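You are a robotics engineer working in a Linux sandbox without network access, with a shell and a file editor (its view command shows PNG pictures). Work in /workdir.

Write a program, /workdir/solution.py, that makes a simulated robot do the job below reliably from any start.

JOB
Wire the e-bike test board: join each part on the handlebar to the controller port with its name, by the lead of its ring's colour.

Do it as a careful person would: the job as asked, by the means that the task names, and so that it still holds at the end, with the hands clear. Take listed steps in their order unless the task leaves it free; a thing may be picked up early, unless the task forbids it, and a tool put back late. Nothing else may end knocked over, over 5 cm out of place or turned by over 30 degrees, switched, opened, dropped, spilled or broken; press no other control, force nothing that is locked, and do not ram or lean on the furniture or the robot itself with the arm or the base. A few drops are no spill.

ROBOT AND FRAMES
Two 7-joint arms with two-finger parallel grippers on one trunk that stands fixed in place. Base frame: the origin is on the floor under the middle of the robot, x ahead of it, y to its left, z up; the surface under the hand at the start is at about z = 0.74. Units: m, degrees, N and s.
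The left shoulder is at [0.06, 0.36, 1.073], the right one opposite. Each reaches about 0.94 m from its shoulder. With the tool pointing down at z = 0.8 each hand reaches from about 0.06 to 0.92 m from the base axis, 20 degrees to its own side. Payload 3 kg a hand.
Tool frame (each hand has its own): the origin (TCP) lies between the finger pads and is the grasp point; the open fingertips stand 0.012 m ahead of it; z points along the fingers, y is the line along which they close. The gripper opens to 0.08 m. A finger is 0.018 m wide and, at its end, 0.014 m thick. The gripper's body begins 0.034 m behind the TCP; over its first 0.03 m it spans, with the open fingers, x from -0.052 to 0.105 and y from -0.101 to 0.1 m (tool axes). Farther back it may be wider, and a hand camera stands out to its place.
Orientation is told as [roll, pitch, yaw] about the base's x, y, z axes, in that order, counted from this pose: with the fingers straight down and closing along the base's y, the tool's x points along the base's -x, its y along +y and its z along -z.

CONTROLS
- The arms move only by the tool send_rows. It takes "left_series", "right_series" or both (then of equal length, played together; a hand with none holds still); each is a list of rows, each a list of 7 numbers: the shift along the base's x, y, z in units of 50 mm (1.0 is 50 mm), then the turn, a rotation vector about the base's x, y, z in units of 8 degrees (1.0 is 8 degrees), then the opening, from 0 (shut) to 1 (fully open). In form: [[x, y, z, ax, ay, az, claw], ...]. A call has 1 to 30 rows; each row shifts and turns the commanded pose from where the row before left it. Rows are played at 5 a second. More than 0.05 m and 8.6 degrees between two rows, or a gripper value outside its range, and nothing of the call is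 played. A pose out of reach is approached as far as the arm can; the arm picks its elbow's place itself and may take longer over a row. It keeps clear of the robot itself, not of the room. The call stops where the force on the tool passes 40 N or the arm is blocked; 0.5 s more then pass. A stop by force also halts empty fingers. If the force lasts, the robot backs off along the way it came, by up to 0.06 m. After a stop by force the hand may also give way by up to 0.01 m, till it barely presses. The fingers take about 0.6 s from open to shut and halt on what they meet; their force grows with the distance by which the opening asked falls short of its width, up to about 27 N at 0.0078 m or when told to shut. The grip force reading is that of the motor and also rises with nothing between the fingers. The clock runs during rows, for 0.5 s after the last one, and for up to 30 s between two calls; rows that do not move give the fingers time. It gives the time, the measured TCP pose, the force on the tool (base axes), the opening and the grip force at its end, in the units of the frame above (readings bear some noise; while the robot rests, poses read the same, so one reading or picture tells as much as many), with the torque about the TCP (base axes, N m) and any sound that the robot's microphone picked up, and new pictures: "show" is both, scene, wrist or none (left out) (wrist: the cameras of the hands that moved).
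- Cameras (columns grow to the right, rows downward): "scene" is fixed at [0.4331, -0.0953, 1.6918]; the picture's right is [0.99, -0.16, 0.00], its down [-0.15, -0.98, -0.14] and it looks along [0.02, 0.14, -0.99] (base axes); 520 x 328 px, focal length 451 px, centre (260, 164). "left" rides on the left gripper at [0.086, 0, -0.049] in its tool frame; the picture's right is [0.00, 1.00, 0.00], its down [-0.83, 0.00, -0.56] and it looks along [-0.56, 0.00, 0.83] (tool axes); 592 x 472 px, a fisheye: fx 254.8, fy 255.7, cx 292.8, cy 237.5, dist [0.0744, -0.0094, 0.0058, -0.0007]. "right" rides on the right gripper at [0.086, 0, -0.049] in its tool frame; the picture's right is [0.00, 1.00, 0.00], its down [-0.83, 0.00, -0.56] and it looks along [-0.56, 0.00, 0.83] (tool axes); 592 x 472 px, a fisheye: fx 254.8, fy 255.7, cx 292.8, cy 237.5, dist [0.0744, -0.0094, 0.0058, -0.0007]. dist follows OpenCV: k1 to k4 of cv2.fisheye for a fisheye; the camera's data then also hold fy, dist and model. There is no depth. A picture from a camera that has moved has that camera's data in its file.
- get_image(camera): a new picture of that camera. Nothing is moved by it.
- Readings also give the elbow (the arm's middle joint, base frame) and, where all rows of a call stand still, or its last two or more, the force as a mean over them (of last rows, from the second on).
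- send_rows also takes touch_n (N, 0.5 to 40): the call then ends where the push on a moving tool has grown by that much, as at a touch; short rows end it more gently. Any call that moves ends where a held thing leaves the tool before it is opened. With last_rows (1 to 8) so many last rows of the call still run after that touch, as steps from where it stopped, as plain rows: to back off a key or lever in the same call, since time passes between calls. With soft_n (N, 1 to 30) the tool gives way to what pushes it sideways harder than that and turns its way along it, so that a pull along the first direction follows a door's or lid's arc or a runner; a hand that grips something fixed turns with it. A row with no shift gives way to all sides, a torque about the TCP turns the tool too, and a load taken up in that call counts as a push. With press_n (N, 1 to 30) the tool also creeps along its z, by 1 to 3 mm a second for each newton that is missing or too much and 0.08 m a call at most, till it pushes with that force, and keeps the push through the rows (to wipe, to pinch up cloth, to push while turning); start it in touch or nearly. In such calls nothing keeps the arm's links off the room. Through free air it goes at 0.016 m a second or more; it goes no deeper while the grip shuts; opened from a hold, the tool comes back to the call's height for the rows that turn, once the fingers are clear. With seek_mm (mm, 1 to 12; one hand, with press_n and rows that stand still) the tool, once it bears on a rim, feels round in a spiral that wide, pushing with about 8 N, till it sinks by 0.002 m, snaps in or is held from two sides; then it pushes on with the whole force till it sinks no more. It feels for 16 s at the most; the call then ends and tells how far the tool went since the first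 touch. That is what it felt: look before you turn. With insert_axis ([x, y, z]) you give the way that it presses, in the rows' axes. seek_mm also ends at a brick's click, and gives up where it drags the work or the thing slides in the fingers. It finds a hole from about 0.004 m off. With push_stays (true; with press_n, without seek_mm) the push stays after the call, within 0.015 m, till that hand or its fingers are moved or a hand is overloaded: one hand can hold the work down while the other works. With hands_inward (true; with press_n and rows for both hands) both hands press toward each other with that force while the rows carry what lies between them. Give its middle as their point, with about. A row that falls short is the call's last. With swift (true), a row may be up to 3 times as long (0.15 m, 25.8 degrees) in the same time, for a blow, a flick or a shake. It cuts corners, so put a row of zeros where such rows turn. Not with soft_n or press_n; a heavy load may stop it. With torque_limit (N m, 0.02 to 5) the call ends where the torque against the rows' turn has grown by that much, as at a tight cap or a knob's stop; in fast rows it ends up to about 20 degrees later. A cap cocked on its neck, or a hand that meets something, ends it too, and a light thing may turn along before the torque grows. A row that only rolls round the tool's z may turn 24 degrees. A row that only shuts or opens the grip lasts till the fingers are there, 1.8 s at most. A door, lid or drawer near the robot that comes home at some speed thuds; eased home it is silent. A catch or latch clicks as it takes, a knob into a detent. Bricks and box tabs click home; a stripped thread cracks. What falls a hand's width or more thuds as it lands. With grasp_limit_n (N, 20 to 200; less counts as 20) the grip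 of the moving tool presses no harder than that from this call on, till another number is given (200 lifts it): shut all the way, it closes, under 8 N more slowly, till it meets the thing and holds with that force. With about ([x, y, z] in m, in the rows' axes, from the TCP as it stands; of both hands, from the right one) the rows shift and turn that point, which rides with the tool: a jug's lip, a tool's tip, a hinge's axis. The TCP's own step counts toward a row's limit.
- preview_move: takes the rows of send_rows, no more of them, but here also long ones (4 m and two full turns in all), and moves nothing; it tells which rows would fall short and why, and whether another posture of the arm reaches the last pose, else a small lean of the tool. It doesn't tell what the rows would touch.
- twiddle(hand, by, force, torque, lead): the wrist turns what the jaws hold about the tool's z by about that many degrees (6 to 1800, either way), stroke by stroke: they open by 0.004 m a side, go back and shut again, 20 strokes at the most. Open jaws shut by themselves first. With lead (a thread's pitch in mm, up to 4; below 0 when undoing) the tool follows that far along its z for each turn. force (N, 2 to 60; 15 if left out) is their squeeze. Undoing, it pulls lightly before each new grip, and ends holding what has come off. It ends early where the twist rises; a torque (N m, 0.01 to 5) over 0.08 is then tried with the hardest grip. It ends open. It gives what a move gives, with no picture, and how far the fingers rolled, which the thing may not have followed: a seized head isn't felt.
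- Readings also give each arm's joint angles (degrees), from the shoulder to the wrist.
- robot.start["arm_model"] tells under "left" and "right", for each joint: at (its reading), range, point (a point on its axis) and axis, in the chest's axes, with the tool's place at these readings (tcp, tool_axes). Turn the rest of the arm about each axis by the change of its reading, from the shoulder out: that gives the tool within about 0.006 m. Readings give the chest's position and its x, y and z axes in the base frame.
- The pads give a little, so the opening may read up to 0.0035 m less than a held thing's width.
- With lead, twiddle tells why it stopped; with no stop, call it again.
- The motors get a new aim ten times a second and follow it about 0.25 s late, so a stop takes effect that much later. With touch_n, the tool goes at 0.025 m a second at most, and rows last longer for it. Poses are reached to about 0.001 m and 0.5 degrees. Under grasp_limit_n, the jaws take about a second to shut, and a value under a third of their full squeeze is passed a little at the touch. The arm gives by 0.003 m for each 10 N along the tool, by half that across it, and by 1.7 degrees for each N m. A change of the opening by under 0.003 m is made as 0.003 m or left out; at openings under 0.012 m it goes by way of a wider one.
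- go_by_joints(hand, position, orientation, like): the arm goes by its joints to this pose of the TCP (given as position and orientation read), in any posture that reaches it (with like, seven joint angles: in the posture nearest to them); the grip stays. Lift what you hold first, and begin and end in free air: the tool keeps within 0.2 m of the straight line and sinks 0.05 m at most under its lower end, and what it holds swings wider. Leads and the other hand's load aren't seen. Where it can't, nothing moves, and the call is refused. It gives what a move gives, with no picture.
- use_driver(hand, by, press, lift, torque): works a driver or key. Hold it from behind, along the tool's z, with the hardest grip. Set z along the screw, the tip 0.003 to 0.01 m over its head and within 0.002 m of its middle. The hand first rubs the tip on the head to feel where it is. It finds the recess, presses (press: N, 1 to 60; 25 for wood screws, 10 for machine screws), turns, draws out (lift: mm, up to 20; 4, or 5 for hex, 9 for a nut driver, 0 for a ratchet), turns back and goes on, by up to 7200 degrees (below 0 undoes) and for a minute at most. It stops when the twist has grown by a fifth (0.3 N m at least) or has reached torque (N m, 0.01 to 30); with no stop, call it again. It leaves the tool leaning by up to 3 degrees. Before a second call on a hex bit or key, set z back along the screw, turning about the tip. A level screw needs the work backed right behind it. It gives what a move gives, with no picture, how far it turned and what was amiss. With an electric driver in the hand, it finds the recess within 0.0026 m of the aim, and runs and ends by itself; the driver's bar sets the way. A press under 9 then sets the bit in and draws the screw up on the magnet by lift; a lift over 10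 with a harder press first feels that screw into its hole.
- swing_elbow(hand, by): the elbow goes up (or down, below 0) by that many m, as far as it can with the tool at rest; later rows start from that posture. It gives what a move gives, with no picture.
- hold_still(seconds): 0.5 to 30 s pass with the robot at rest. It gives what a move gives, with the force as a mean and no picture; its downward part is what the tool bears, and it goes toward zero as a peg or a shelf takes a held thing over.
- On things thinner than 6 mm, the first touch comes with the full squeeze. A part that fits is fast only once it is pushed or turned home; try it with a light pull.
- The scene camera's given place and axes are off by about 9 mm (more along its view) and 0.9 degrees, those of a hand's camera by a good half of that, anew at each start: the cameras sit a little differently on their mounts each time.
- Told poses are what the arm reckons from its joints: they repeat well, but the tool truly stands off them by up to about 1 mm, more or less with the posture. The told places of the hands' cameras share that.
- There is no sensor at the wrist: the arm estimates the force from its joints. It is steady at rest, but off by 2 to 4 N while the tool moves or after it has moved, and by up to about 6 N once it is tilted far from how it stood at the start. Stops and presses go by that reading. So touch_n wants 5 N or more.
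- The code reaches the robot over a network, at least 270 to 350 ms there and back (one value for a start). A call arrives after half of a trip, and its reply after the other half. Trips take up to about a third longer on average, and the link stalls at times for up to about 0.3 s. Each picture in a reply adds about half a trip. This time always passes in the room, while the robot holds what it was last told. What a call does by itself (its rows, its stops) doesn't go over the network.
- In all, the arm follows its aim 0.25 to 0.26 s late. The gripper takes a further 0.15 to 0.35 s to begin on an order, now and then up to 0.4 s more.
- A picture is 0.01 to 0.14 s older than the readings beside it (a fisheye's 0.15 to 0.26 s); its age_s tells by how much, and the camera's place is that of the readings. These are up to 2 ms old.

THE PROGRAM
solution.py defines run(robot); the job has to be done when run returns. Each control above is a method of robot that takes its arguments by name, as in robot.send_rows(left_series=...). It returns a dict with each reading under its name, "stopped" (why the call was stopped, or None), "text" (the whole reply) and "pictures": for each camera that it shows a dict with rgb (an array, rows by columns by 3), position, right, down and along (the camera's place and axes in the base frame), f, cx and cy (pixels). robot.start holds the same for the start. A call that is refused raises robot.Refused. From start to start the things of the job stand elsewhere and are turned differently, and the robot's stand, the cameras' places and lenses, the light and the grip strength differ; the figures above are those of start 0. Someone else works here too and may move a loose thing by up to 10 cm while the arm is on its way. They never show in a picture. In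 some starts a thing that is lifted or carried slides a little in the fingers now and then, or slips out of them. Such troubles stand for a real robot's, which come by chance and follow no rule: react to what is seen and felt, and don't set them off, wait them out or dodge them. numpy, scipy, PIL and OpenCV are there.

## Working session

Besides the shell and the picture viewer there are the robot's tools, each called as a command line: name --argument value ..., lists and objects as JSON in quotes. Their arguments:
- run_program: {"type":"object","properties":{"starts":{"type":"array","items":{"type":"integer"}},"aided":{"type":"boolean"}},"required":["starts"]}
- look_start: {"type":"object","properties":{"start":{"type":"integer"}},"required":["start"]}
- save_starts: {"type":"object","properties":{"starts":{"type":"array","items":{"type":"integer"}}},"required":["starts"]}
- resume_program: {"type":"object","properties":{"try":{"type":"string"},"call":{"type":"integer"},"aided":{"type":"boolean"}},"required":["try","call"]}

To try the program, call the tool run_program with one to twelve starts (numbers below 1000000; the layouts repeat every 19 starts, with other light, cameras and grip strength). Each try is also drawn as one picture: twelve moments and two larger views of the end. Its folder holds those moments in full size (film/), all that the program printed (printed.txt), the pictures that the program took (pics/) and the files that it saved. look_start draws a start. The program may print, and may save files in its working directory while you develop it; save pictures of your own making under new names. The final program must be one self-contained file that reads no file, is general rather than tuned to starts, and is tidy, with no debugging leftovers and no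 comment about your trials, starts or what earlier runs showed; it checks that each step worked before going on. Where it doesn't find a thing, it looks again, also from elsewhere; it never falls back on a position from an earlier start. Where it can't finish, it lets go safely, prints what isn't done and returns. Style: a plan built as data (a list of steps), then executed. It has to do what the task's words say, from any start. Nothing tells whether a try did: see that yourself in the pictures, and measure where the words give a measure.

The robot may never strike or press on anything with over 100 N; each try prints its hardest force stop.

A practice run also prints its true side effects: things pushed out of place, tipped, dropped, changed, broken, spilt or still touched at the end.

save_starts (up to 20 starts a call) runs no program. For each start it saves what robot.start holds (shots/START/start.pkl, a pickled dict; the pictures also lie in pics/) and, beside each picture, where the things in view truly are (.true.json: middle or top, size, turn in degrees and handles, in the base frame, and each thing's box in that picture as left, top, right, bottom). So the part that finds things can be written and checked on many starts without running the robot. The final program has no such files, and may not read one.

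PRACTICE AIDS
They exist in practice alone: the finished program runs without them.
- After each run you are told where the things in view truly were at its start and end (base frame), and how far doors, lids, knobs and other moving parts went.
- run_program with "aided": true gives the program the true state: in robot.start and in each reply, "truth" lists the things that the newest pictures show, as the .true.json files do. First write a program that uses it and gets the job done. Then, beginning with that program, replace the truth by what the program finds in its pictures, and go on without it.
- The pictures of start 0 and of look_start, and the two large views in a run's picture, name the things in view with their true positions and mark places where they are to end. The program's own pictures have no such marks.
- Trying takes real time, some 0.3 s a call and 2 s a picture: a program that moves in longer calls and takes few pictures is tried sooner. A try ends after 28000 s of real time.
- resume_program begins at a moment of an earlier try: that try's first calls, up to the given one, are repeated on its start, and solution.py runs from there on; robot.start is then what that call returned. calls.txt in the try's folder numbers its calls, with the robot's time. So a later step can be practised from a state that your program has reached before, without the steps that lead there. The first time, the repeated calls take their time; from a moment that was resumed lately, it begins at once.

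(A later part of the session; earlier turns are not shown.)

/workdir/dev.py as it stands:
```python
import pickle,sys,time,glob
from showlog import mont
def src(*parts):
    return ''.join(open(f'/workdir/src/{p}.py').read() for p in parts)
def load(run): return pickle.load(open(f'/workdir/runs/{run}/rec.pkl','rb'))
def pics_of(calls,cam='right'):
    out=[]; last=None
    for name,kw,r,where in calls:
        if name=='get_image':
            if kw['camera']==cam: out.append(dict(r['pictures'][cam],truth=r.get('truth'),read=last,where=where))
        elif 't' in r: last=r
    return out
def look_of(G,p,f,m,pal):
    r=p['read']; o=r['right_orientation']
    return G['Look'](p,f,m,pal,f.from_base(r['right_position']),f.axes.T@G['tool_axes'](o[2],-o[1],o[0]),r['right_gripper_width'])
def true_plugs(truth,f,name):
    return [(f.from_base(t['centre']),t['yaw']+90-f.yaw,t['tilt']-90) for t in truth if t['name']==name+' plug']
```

View /workdir/v/all19.png

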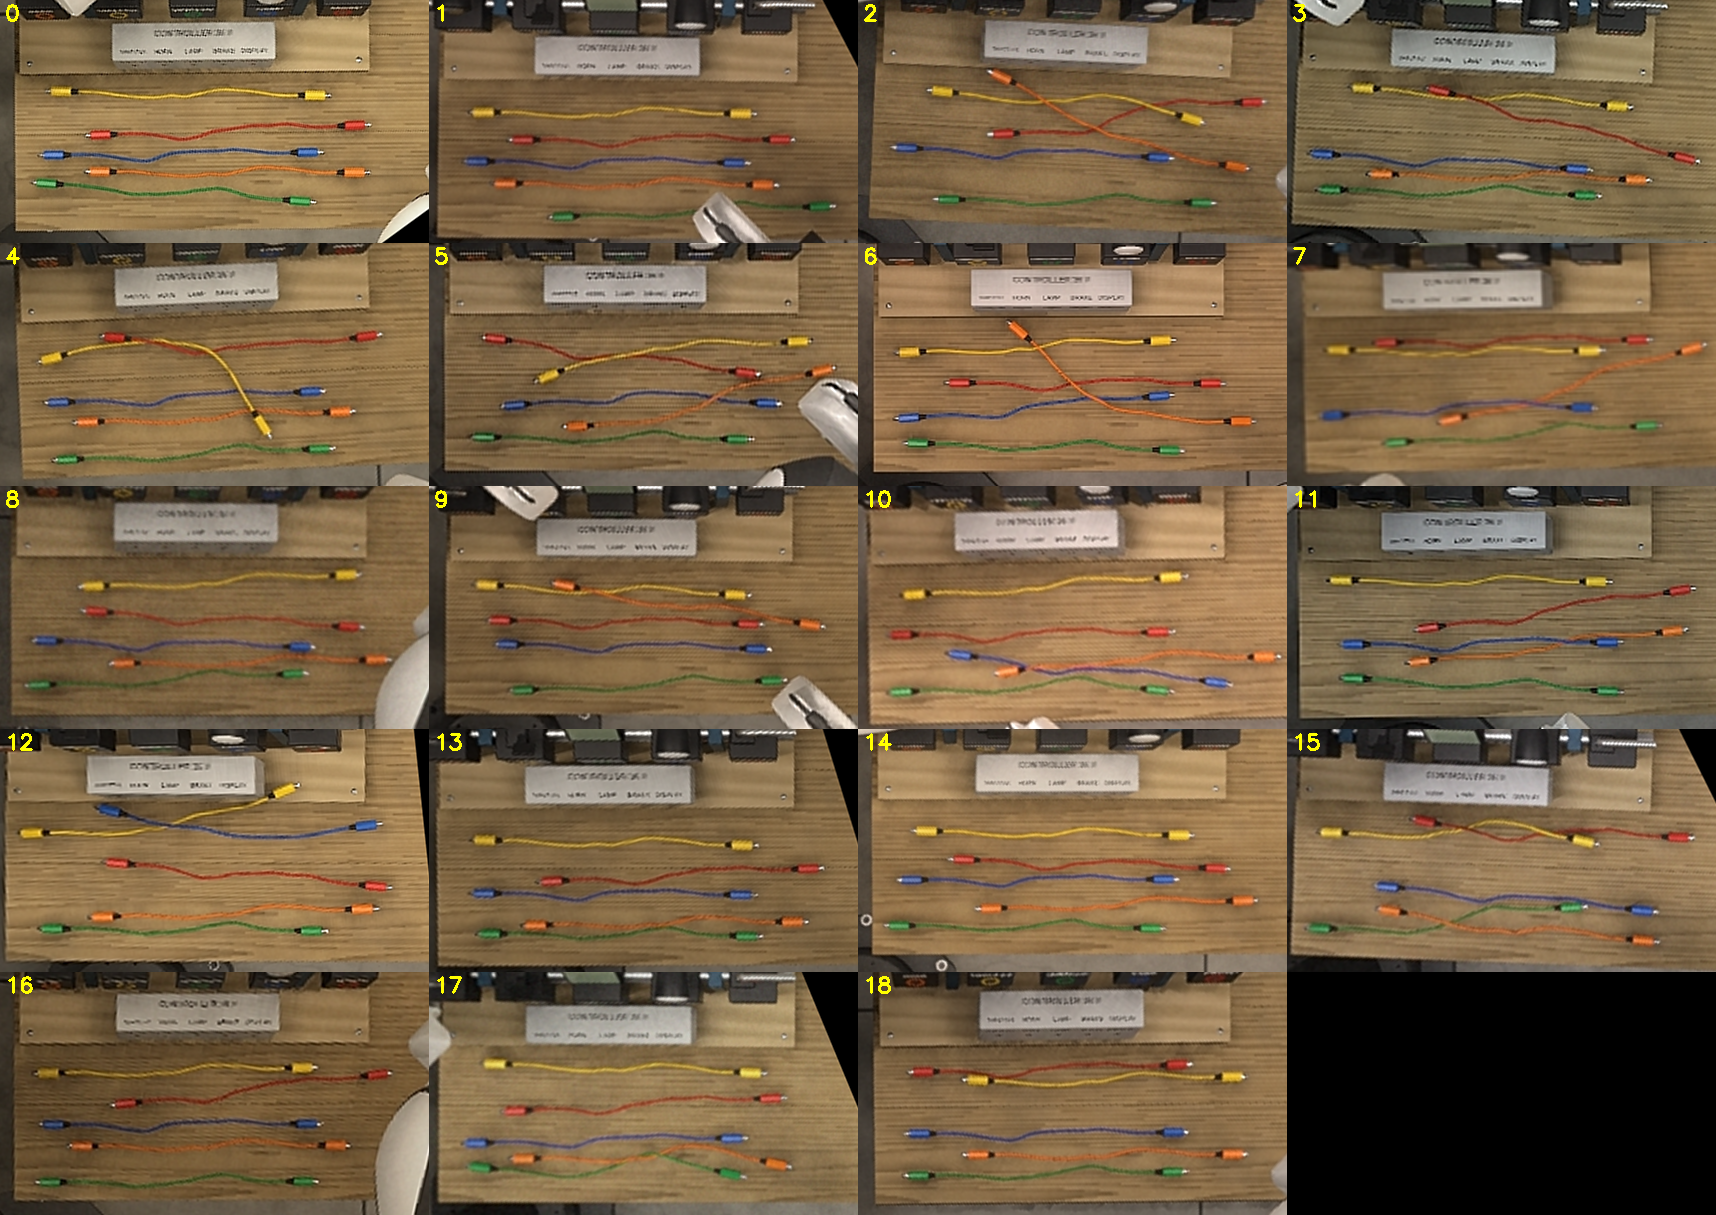

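```bash
cd /workdir && cat lib1.py && ls runs runs/006* && cat t_grasp.py t_hand.py && cat showlog.py
```

```text
exec(open('/workdir/lib0.py').read())
U=np.array([1,-1,0])/2**.5; N=np.array([1,1,0])/2**.5; Z=np.array([0,0,1.])
O=np.array([0.5717,0.0563,0])
def B(p): p=np.array(p)-O; return np.round([p@U,p@N,p[2]],4)
def W(u,n,z): return O+u*U+n*N+z*Z
def rep(b,t=''):
    l=b.last; f=np.array(l.get('right_mean force',l['right_ft_force']))
    known=('t:','left','right','chest')
    print(t,'t',l['t'],B(l['right_position']).tolist(),'err',np.round((B(l['right_position'])-B(b.cmd['right'][0]))*1e3,1),l['right_orientation'],'F',np.round([f@U,f@N,f[2]],1),'w',l['right_gripper_width'],[x[:300] for x in l['text'].split('\n') if not x.startswith(known)])
def look(b,tag,cam='right'):
    b.snap(cam,tag); b.truth=b.log[-1]['reply']['truth']
def plugs(b,c): return [t for t in b.truth if t['name']==c+' plug']
def pt(b,c): print('   ',c,[ (B(t['centre']).tolist(),t.get('yaw'),t.get('tilt')) for t in plugs(b,c)])
def path(b,pts,step=0.03,still=1,**kw):
    rows=[]
    for p,R in pts: rows+=b.rows('right',p,R,None,step)
    rows+=[[0,0,0,0,0,0,b.claw['right']]]*still
    while rows:
        b.last=b.r.send_rows(right_series=rows[:30],**kw); rows=rows[30:]
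        if b.last['stopped']: print('STOP',b.last['stopped']); b.cmd['right']=b.pose('right'); break
def survey(b,tag,n=3):
    b.claw['right']=1
    for u,nn,z,yaw,lean in [(0.17,-0.06,0.97,45,-12),(-0.08,-0.06,0.97,45,-12),(0.05,-0.15,0.95,45,5)][:n]:
        path(b,[(W(u,nn,z),toolR(yaw,lean))],step=0.045,still=2); look(b,tag)
def pick(b,t,lean):
    P=t['centre']; yaw=t['yaw']+90
    d=np.array([np.cos(np.radians(yaw)),np.sin(np.radians(yaw)),0]); th=np.radians(lean)
    h=0.012*np.cos(th)+0.009*np.sin(th)+0.0008
    T=np.array([P[0],P[1],0.74+h])-0.004*d
    b.claw['right']=0.25
    path(b,[(T+0.17*Z,toolR(yaw,lean)),(T+0.04*Z,toolR(yaw,lean))],still=2,step=0.04); look(b,'hover')
    path(b,[(T,toolR(yaw,lean))],step=0.005,still=1,touch_n=7); rep(b,'down')
    b.claw['right']=0; path(b,[],still=3); rep(b,'shut')
    return yaw
def insert(b,c,hole,lean,off=(0,0),via=None):
    look(b,'held'); T=b.pose('right')[0]
    t=min(plugs(b,c),key=lambda t:np.linalg.norm(t['centre']-T))
    E=hole-0.018*N+0.0085*Z
    path(b,[(E-0.022*N,toolR(45,lean))],step=0.015,still=2); rep(b,'front'); look(b,'front'); pt(b,c)
    T=b.pose('right')[0]; t=min(plugs(b,c),key=lambda t:np.linalg.norm(t['centre']-T))
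    E=hole-0.014*N+(T-t['centre'])+off[0]*U+off[1]*Z
    path(b,[(E-0.013*N,toolR(45,lean))],step=0.005,still=1); rep(b,'near')
    b.last=b.r.send_rows(right_series=[[0]*7]*2,press_n=24,seek_mm=4,insert_axis=list(N)); rep(b,'seek'); b.cmd['right']=b.pose('right')
    print('   want',B(E))
    look(b,'in'); pt(b,c)
    b.claw['right']=0.25; path(b,[],still=3); rep(b,'open')
    p=b.cmd['right'][0]
    path(b,[(p+0.03*Z-0.012*N,toolR(45,lean)),(p+0.12*Z-0.05*N,toolR(45,lean))],step=0.02); rep(b,'away')
PORT=dict(yellow=-0.08,orange=-0.04,blue=0,red=0.04,green=0.08); SOCK=dict(orange=-0.19,yellow=-0.095,green=0,blue=0.095,red=0.19)
def first(b,c,lane,off=(0,0)):
    t=max(plugs(b,c),key=lambda t:B(t['centre'])[0]); yaw=pick(b,t,20)
    p=B(b.cmd['right'][0]); up=PORT[c]
    path(b,[(W(p[0],p[1],0.775),toolR(yaw,20)),(W(p[0]+0.15,-0.12,0.80),toolR(-45,20)),(W(0.45,-0.12,0.95),toolR(-45,20)),(W(0.42,-0.12,1.07),toolR(-45,20))],step=0.03); rep(b,'pulled'); look(b,'hang','scene'); look(b,'hang'); pt(b,c)
    path(b,[(W(0.33,-0.08,1.07),toolR(45,20)),(W(up+0.22,lane,1.07),toolR(135,20))],step=0.03,still=3); look(b,'turned','scene'); pt(b,c)
    path(b,[(W(up+0.13,lane,0.96),toolR(135,20)),(W(up+0.04,lane+0.02,0.89),toolR(110,20))],step=0.02); look(b,'laid','scene'); pt(b,c)
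    path(b,[(W(up,-0.08,0.87),toolR(45,20)),(W(up,-0.05,0.80),toolR(45,20))],step=0.02)
    insert(b,c,W(up,0,0.7788),20,off)
def second(b,c,off=(0,0)):
    lean=28 if c=='blue' else 20
    t=min(plugs(b,c),key=lambda t:t['centre'][2]); yaw=pick(b,t,lean); p=B(b.cmd['right'][0]); us=SOCK[c]
    path(b,[(W(p[0]-0.03,p[1],0.87),toolR(yaw,lean)),(W(us,-0.05,0.89),toolR(45,lean)),(W(us,-0.01,0.86),toolR(45,lean))],step=0.025)
    insert(b,c,W(us,0.0523,0.8338),lean,off)
runs:
002_start0
003_start0
004_start0
005_start0
006_start0
007_start0
007_start1
007_start10
007_start11
007_start2
007_start3
007_start4
007_start5
007_start6
007_start7
007_start8
007_start9

runs/006_start0:
calls.txt
film
film.png
log.pkl
pics
printed.txt
solution.py
from dev import *
import json
exec(src('p1_base','p2_board','p3_read','p4_leads','p5_grasp'))
np.set_printoptions(suppress=True,precision=0,linewidth=220)
OR=np.array([(0.5717,0.0563),(0.5364,0.0917),(0.6424,0.0563),(0.7131,0.0563),(0.607,0.021),(0.607,0.0563),(0.6424,0.021),(0.5717,0.0917)])
co=pickle.load(open('coarse.pkl','rb')); names=['orange','yellow','green','blue','red']
class R: pass
for s in range(19):
    r=R(); r.start=pickle.load(open(f'shots/{s}/start.pkl','rb')); arm=Arm(r,'right')
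    o=OR[np.argmin(np.linalg.norm(OR-co[s][1:3],axis=1))]; f=arm.frame=Frame((*o,0.74),-45)
    T=json.load(open(f'shots/{s}/pics/000_scene.true.json')); T=T if isinstance(T,list) else T['things']
    pl=[sorted([Plug(k,c,wrap(h),p) for c,h,p in true_plugs(T,f,n)],key=lambda p:-p.centre[0]) for k,n in enumerate(names)]
    sc=Scene([np.zeros((0,3))]*5,pl); out=[]
    for k in range(5):
        s1=sc.without([j for j in range(5) if j!=k])
        if len(pl[k])<2: out.append(names[k]+' unseen'); continue
        if square_grasp(pl[k][0],20,s1,arm): continue
        t=time.time(); g=any_grasp(pl[k][0],s1,arm); t=time.time()-t; gl=square_grasp(pl[k][1],20,s1,arm); ga=any_grasp(pl[k][1],s1,arm)
        d=lambda g:g and f"skew {wrap(g.pose[3]-g.plug.heading):.0f} lean {g.pose[4]:.0f} open {g.opening*1e3:.0f}"
        out.append(f"{names[k]} R{pl[k][0].centre[:2]*1e3} h{pl[k][0].heading:.0f}: {d(g)} ({t:.1f}s); L{pl[k][1].centre[:2]*1e3} sq {bool(gl)} {d(ga)}")
    print(s,o*1e3,np.array(co[s][1:3])*1e3,' || '.join(out))
from dev import *
exec(src('p1_base','p2_board','p3_read','p4_leads'))
np.set_printoptions(suppress=True,precision=1,linewidth=220)
cal=pickle.load(open('cal7.pkl','rb')); ims=[]
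for s in range(12):
    if s==7: continue
    st,c=load(f'007_start{s}'); P=pics_of(c); o,y,m=cal[s]; f=Frame(o,y)
    pal=Palette([View(p,f,m) for p in P[1:4]]); out=[]
    for j in (7,9,10,11,12):
        lk=look_of(globals(),P[j],f,m,pal); r=P[j]['read']; tcp=f.from_base(r['right_position']); h=r['right_orientation'][2]-f.yaw
        t=min(true_plugs(P[j]['truth'],f,'green'),key=lambda t:np.linalg.norm(t[0]-tcp))
        if j==7: p=fit_plug([lk],Plug(2,np.r_[t[0][:2]+[0.002,0.001],0.0065],t[1]+3),(0.005,0.005,0.0003,10,1))
        else:
            p0=Plug(2,tcp+0.004*direction(h)-0.0087*Z,h); p=fit_plug([lk],p0,(0.004,0.001,0.004,2,8),0.008)
        d=(p.centre+0.024*p.axis-t[0]-0.024*direction(t[1],t[2]))*1e3; a=direction(h); sd=direction(h+90)
        out.append(f"{np.array([d@a,d@sd,d[2],p.pitch-t[2]])} {p.score:.2f}")
        if j in(10,11,12) and s in(0,2,10,9):
            x,y=lk.project(p.centre).astype(int)
            for im in (lk.rgb*1.6,np.dstack([lk.covers[2],lk.black*.4,lk.hidden*.5])*255):
                im=cv2.resize(im.clip(0,255)[y-45:y+35,x-35:x+35].astype(np.uint8)[::1],None,fx=4,fy=4,interpolation=cv2.INTER_NEAREST)
                for part in(p.body(),p.boot(),p.cable()): cv2.polylines(im,[cv2.convexHull(((lk.project(part)-[x-35,y-45]+0.5)*4).astype(np.int32))],True,(255,255,255))
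                ims.append(im[::-1,::-1])
    print(s,' | '.join(out))
cv2.imwrite('v/m.png',mont(ims,6)[:,:,::-1])
import pickle,sys,cv2,numpy as np
def mont(ims,cols,scale=1.):
    ims=[cv2.resize(i,None,fx=scale,fy=scale,interpolation=cv2.INTER_CUBIC) for i in ims]
    h=max(i.shape[0] for i in ims); w=max(i.shape[1] for i in ims)
    ims=[np.pad(i,((0,h-i.shape[0]),(0,w-i.shape[1]),(0,0))) for i in ims]
    while len(ims)%cols: ims.append(np.zeros_like(ims[0]))
    return np.vstack([np.hstack(ims[i:i+cols]) for i in range(0,len(ims),cols)])
if __name__=='__main__':
    L=pickle.load(open(sys.argv[1],'rb')); idx=[int(x) for x in sys.argv[2].split(',')]
    ims=[]
    for i in idx:
        im=L[i]['pic']['rgb']
        im=(im[::-1,::-1] if L[i]['cam']!='scene' else im).copy()
        cv2.putText(im,f"{i} {L[i]['tag']}",(5,20),0,0.6,(255,255,0),2); ims.append(im)
    cv2.imwrite('v/m.png',mont(ims,int(sys.argv[3]),float(sys.argv[4]))[:,:,::-1])
```

View /workdir/runs/006_start0/film.png

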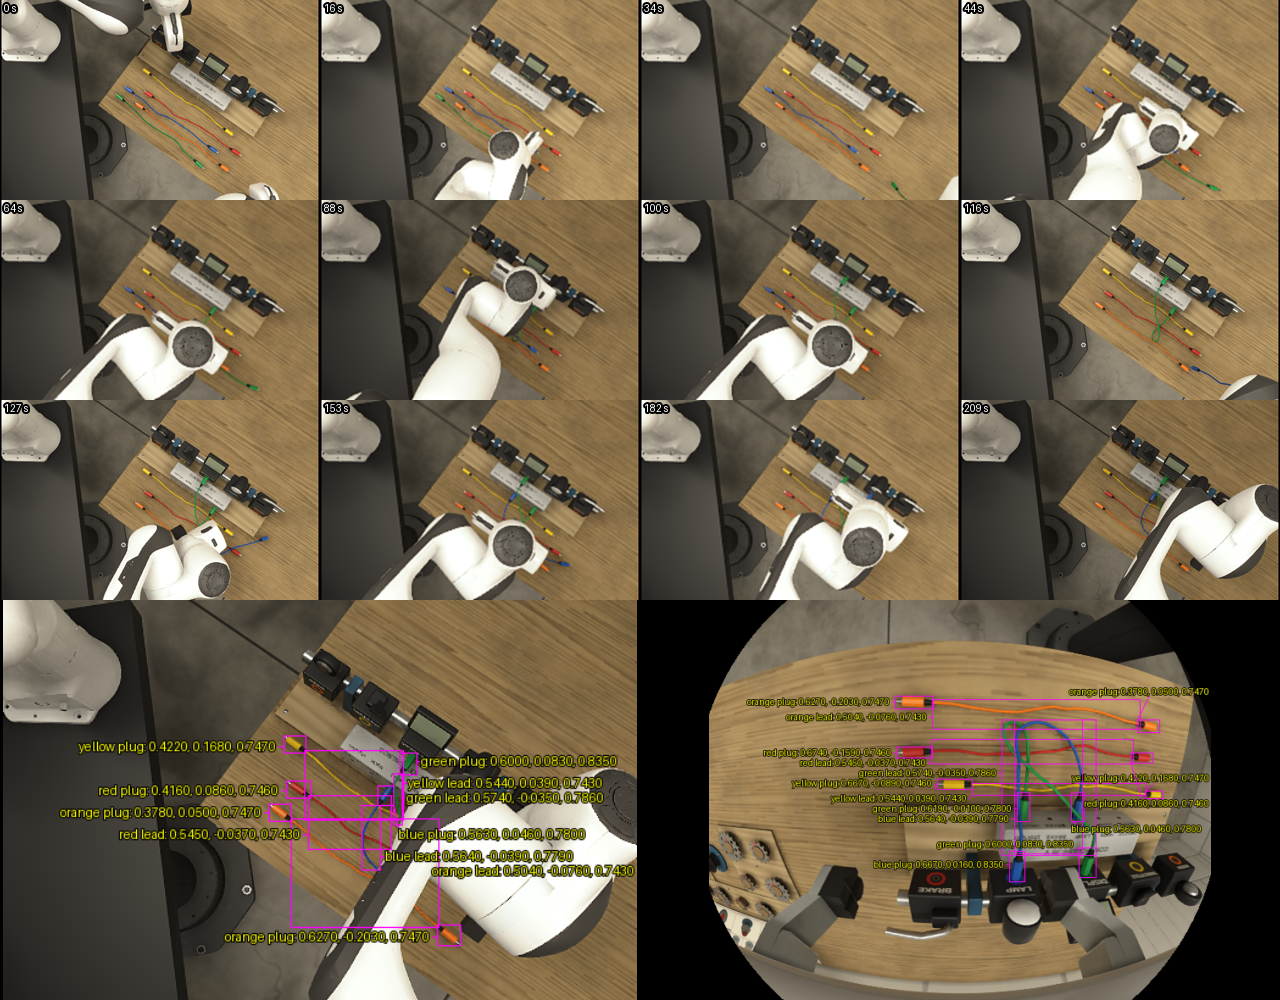

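```bash
cd /workdir && cat runs/006_start0/printed.txt | cut -c1-220 | head -80; ls runs/006_start0/film runs/006_start0/pics | head -60; cat shots/0/pics/000_scene.true.json | python -c "
import json,sys
T=json.load(sys.stdin); T=T if isinstance(T,list) else T['things']
for t in T: print({k:v for k,v in t.items() if k!='box'})" | cut -c1-250
```

```text
down t 19.5 [0.1434, -0.1837, 0.7553] err [0.6 0.5 0.1] [-0.2, -20.0, -49.9] F [-0.8 -1.3  0.6] w 0.0197 []
shut t 21.3 [0.1435, -0.1839, 0.7553] err [0.7 0.3 0.1] [-0.2, -20.0, -49.9] F [-0.9 -1.2  0.5] w 0.0118 []
pulled t 26.3 [0.4205, -0.12, 1.0696] err [ 0.5  0.  -0.4] [0.0, -20.0, -45.2] F [ 2.  -1.7  0.4] w 0.0118 []
    green [([0.3172, -0.1202, 0.764], 49.0, 6), ([0.4233, -0.1202, 1.061], -135.0, 90)]
    green [([0.3314, -0.1372, 0.761], -149.0, 30), ([0.2981, -0.169, 1.061], 45.0, 90)]
    green [([0.3915, -0.1252, 0.747], -94.0, 90), ([0.1171, -0.1478, 0.881], 20.0, 90)]
front t 44.2 [0.0801, -0.0395, 0.7867] err [ 0.1  0.5 -0.6] [-0.2, -20.1, 45.1] F [-1.9 -1.9  0.7] w 0.0118 []
    green [([0.3363, -0.1435, 0.747], -121.0, 90), ([0.081, -0.0368, 0.778], -45.0, 90)]
near t 46.4 [0.079, -0.0291, 0.7868] err [-0.1  0.7 -0.7] [-0.2, -20.1, 45.1] F [-0.7 -2.3  1. ] w 0.0118 []
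seek t 51.5 [0.0798, -0.0156, 0.7886] err [ 0.7 14.2  1.1] [0.1, -17.5, 44.9] F [ -1.4 -11.3   4.3] w 0.0118 ['the right tool went since the first touch: [0.0052, 0.0052, 0.0013]', 'heard: snap', 'stopped in row 2 (right
   want [ 0.0791 -0.0168  0.7875]
    green [([0.3363, -0.1421, 0.747], -121.0, 90), ([0.0803, -0.0134, 0.78], -45.0, 90)]
open t 53.7 [0.0797, -0.0155, 0.7886] err [-0.1  0.1  0. ] [0.1, -17.5, 44.9] F [-1.2 -2.1  2.3] w 0.0197 []
away t 56.1 [0.08, -0.0653, 0.9081] err [ 0.2  0.3 -0.5] [0.0, -20.0, 44.9] F [ 0.4 -0.4 -0.7] w 0.0197 []
    green [([0.3363, -0.1421, 0.747], -121.0, 90), ([0.0803, -0.0134, 0.78], -45.0, 90)]
down t 71.8 [0.3328, -0.1429, 0.755] err [ 0.4  0.2 -0.2] [-0.1, -20.1, -30.8] F [-2.3 -1.2  1.8] w 0.0199 []
shut t 73.5 [0.3328, -0.1429, 0.7551] err [ 0.4  0.2 -0.1] [-0.1, -20.1, -30.8] F [-2.2 -1.1  1.7] w 0.012 []
front t 80.9 [0.0006, 0.0122, 0.8417] err [ 0.6 -0.1 -0.6] [-0.1, -20.2, 44.9] F [-1.4 -0.8  2. ] w 0.012 []
    green [([0.0011, 0.0148, 0.833], -45.0, 91), ([0.0803, -0.0134, 0.78], -45.0, 90)]
near t 83.0 [0.0022, 0.0223, 0.8416] err [ 0.7 -0.4 -0.9] [-0.1, -20.2, 44.9] F [-1.4 -2.   0.9] w 0.012 []
seek t 87.5 [0.0005, 0.0361, 0.8434] err [-1.  13.4  0.9] [0.6, -18.2, 45.2] F [ -1.9 -10.2   2.3] w 0.012 ['the right tool went since the first touch: [0.006, 0.0059, 0.0006]', 'heard: snap', 'stopped in row 2 (right ha
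   want [0.0015 0.0357 0.8425]
    green [([0.0011, 0.0389, 0.835], -45.0, 90), ([0.0803, -0.0134, 0.78], -45.0, 90)]
open t 89.9 [0.0005, 0.0361, 0.8434] err [0. 0. 0.] [0.6, -18.2, 45.2] F [-1.4 -2.4  2.1] w 0.0199 []
away t 92.4 [-0.0002, -0.0136, 0.9627] err [-0.7  0.3 -0.7] [0.0, -19.8, 44.9] F [-2.3 -0.8  1.5] w 0.0199 []
    green [([0.0011, 0.0389, 0.835], -45.0, 90), ([0.0803, -0.0134, 0.78], -45.0, 90)]
STOP stopped in row 10 (right hand): the force on the tool changed by as much as was asked; the commanded pose now lies on the row's line, as far along as the tool got
down t 109.0 [0.1532, -0.1159, 0.758] err [0. 0. 0.] [0.0, -20.0, -45.0] F [-0.4 -1.7  1.5] w 0.0197 ["stopped in row 10 (right hand): the force on the tool changed by as much as was asked; the commanded pose now lies on
shut t 110.7 [0.1532, -0.1165, 0.7578] err [ 0.  -0.6 -0.2] [-0.2, -20.0, -44.9] F [ 0.2 -2.6  2.5] w 0.0118 []
pulled t 115.5 [0.4205, -0.1204, 1.0689] err [ 0.5 -0.4 -1.1] [0.0, -20.1, -44.9] F [-1.  -3.3  1.4] w 0.0118 []
    blue [([0.308, -0.1209, 0.762], 39.0, 22), ([0.4261, -0.1202, 1.058], -135.0, 90)]
    blue [([0.3002, -0.1471, 0.761], -159.0, 30), ([0.2161, -0.1789, 1.058], 44.0, 90)]
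    blue [([0.2776, 0.0127, 0.751], -102.0, 66), ([0.0358, -0.157, 0.877], 20.0, 90)]
front t 133.5 [-0.0003, -0.0404, 0.7858] err [-0.3 -0.4 -1.5] [-0.2, -20.0, 45.3] F [-2.3 -1.4 -0.1] w 0.0118 []
    blue [([0.2712, -0.0955, 0.747], -113.0, 90), ([0.0004, -0.0354, 0.774], -45.0, 90)]
near t 135.4 [-0.0012, -0.0326, 0.7899] err [-0.5 -0.5 -0.7] [-0.2, -20.0, 45.3] F [-1.2 -1.2  0.8] w 0.0118 []
seek t 140.1 [0.0, -0.0164, 0.7904] err [ 0.7 15.7 -0.2] [-0.4, -17.2, 44.8] F [ -0.2 -10.5   2.7] w 0.0118 ['the right tool went since the first touch: [0.0066, 0.0062, 0.0004]', 'heard: snap', 'stopped in row 2 (right 
   want [-7.000e-04 -1.910e-02  7.906e-01]
    blue [([0.2712, -0.0955, 0.747], -112.0, 90), ([0.0011, -0.0134, 0.78], -45.0, 91)]
open t 142.4 [0.0, -0.0164, 0.7904] err [0. 0. 0.] [-0.4, -17.2, 44.8] F [-1.3 -2.5  0.6] w 0.0197 []
away t 144.8 [0.0002, -0.0665, 0.9105] err [ 0.2 -0.1  0.1] [0.2, -19.8, 45.1] F [-1.5 -1.2  1. ] w 0.0197 []
    blue [([0.2712, -0.0955, 0.747], -112.0, 90), ([0.0011, -0.0134, 0.78], -45.0, 91)]
down t 160.3 [0.2668, -0.0962, 0.7561] err [-0.8  0.8  0.5] [0.0, -28.0, -22.0] F [-0.8 -3.1  0.1] w 0.0199 []
shut t 162.1 [0.2668, -0.0964, 0.756] err [-0.8  0.6  0.4] [0.0, -28.0, -22.0] F [-0.8 -3.1  0.1] w 0.0118 []
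front t 168.8 [0.0947, 0.0127, 0.8423] err [-0.3  0.4  0. ] [0.2, -27.9, 44.9] F [-1.2 -1.4  1.2] w 0.0118 []
    blue [([0.0959, 0.0163, 0.833], -45.0, 90), ([0.0011, -0.0134, 0.78], -45.0, 91)]
near t 170.7 [0.0933, 0.0219, 0.8409] err [-0.5  0.2  0.3] [0.2, -27.9, 44.9] F [-2.8 -3.1  1.8] w 0.0118 []
seek t 177.1 [0.0949, 0.0356, 0.8441] err [ 1.1 13.9  3.5] [0.3, -25.9, 45.0] F [ -1.9 -10.2   1.9] w 0.0118 ['the right tool went since the first touch: [0.0081, 0.0065, 0.004]', 'heard: snap', 'stopped in row 2 (right 
   want [0.0938 0.0347 0.8406]
    blue [([0.0959, 0.0389, 0.835], -45.0, 90), ([0.0011, -0.0134, 0.78], -45.0, 91)]
open t 179.4 [0.0949, 0.0356, 0.8441] err [0. 0. 0.] [0.3, -25.9, 45.0] F [-1.8 -1.1  0.5] w 0.0197 []
away t 181.9 [0.0949, -0.0141, 0.9636] err [ 0.   0.3 -0.5] [-0.1, -27.8, 45.1] F [-2.3 -0.8  1.7] w 0.0197 []
    blue [([0.0959, 0.0389, 0.835], -45.0, 90), ([0.0011, -0.0134, 0.78], -45.0, 91)]
STOP stopped in row 10 (right hand): the force on the tool changed by as much as was asked; the commanded pose now lies on the row's line, as far along as the tool got
touch t 197.0 [0.1684, -0.0346, 0.7655] err [0. 0. 0.] [-0.1, -10.0, 45.1] F [ 0.3 -1.3  2.5] w 0.0 ["stopped in row 10 (right hand): the force on the tool changed by as much as was asked; the commanded pose now lies on 
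pressed t 198.5 [0.1686, -0.0349, 0.7653] err [ 0.2 -0.3  1.8] [-0.1, -10.1, 45.1] F [-1.1 -1.3  5.3] w 0.0 []
STOP stopped in row 3 (right hand): the force on the tool passed its limit at 40 N (the readings are from after the stop); the commanded pose is now the measured one
drag t 199.7 [0.1771, -0.0338, 0.7653] err [0. 0. 0.] [-0.2, -10.0, 45.1] F [-1.5 -0.9  2.4] w 0.0 ['stops so far: 1, the hardest at 40 N', 'stopped in row 3 (right hand): the force on the tool passed its limit at 40 N (
    yellow [([-0.1848, -0.0269, 0.747], 44.0, 90), ([0.1701, -0.0354, 0.746], -136.0, 90)]
drag t 203.7 [0.2983, -0.054, 0.7648] err [-0.1  0.6  1.3] [-0.1, -10.1, 45.1] F [-0.1 -0.8  1.4] w 0.0 ['stops so far: 1, the hardest at 40 N']
    yellow [([-0.1848, -0.0269, 0.747], 44.0, 90), ([0.1701, -0.0354, 0.746], -136.0, 90)]
    yellow [([-0.1848, -0.0269, 0.747], 44.0, 90), ([0.1701, -0.0354, 0.746], -136.0, 90)]
runs/006_start0/film:
00_0s.png
01_16s.png
02_34s.png
03_44s.png
04_64s.png
05_88s.png
06_100s.png
07_116s.png
08_127s.png
09_153s.png
10_182s.png
11_209s.png

runs/006_start0/pics:
000_left.json
000_left.png
000_right.json
000_right.png
000_scene.json
000_scene.png
004_right.json
004_right.png
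006_right.json
006_right.png
009_right.json
009_right.png
011_right.json
011_right.png
017_scene.json
017_scene.png
018_right.json
018_right.png
021_scene.json
021_scene.png
023_scene.json
023_scene.png
025_right.json
025_right.png
028_right.json
028_right.png
032_right.json
032_right.png
037_right.json
037_right.png
039_right.json
039_right.png
042_right.json
042_right.png
044_right.json
044_right.png
050_right.json
050_right.png
052_right.json
052_right.png
056_right.json
056_right.png
061_right.json
061_right.png
063_right.json
{'name': 'orange lead', 'centre': [0.502, -0.077, 0.743], 'corners': [[0.393, 0.035, 0.746], [0.611, -0.189, 0.746], [0.611, -0.189, 0.746], [0.393, 0.035, 0.746]], 'top_z': 0.746}
{'name': 'orange plug', 'centre': [0.378, 0.05, 0.746], 'size': [0.013, 0.013, 0.048], 'yaw': 44.0, 'tilt': 90, 'foot_top_z': [0.739, 0.753]}
{'name': 'orange plug', 'centre': [0.626, -0.204, 0.746], 'size': [0.013, 0.013, 0.048], 'yaw': -136.0, 'tilt': 90, 'foot_top_z': [0.74, 0.753]}
{'name': 'yellow lead', 'centre': [0.543, 0.039, 0.743], 'corners': [[0.435, 0.153, 0.746], [0.65, -0.074, 0.746], [0.65, -0.074, 0.746], [0.435, 0.153, 0.746]], 'top_z': 0.746}
{'name': 'yellow plug', 'centre': [0.42, 0.168, 0.746], 'size': [0.013, 0.013, 0.048], 'yaw': 43.0, 'tilt': 90, 'foot_top_z': [0.739, 0.753]}
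{'name': 'yellow plug', 'centre': [0.665, -0.09, 0.746], 'size': [0.013, 0.013, 0.048], 'yaw': -137.0, 'tilt': 90, 'foot_top_z': [0.74, 0.753]}
{'name': 'green lead', 'centre': [0.43, -0.043, 0.743], 'corners': [[0.531, -0.162, 0.746], [0.531, -0.162, 0.746], [0.328, 0.075, 0.746], [0.328, 0.075, 0.746]], 'top_z': 0.746}
{'name': 'green plug', 'centre': [0.314, 0.092, 0.746], 'size': [0.013, 0.013, 0.048], 'yaw': 40.0, 'tilt': 90, 'foot_top_z': [0.739, 0.753]}
{'name': 'green plug', 'centre': [0.545, -0.178, 0.746], 'size': [0.013, 0.013, 0.048], 'yaw': -140.0, 'tilt': 90, 'foot_top_z': [0.74, 0.753]}
{'name': 'blue lead', 'centre': [0.475, -0.013, 0.743], 'corners': [[0.365, 0.097, 0.746], [0.586, -0.123, 0.746], [0.586, -0.123, 0.746], [0.365, 0.097, 0.746]], 'top_z': 0.746}
{'name': 'blue plug', 'centre': [0.349, 0.113, 0.746], 'size': [0.013, 0.013, 0.048], 'yaw': 45.0, 'tilt': 90, 'foot_top_z': [0.74, 0.753]}
{'name': 'blue plug', 'centre': [0.601, -0.138, 0.746], 'size': [0.013, 0.013, 0.048], 'yaw': -135.0, 'tilt': 90, 'foot_top_z': [0.74, 0.753]}
{'name': 'red lead', 'centre': [0.545, -0.037, 0.743], 'corners': [[0.432, 0.071, 0.746], [0.658, -0.144, 0.746], [0.658, -0.144, 0.746], [0.432, 0.071, 0.746]], 'top_z': 0.746}
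{'name': 'red plug', 'centre': [0.416, 0.086, 0.746], 'size': [0.013, 0.013, 0.048], 'yaw': 47.0, 'tilt': 90, 'foot_top_z': [0.74, 0.753]}
{'name': 'red plug', 'centre': [0.674, -0.159, 0.746], 'size': [0.013, 0.013, 0.048], 'yaw': -133.0, 'tilt': 90, 'foot_top_z': [0.74, 0.753]}
```

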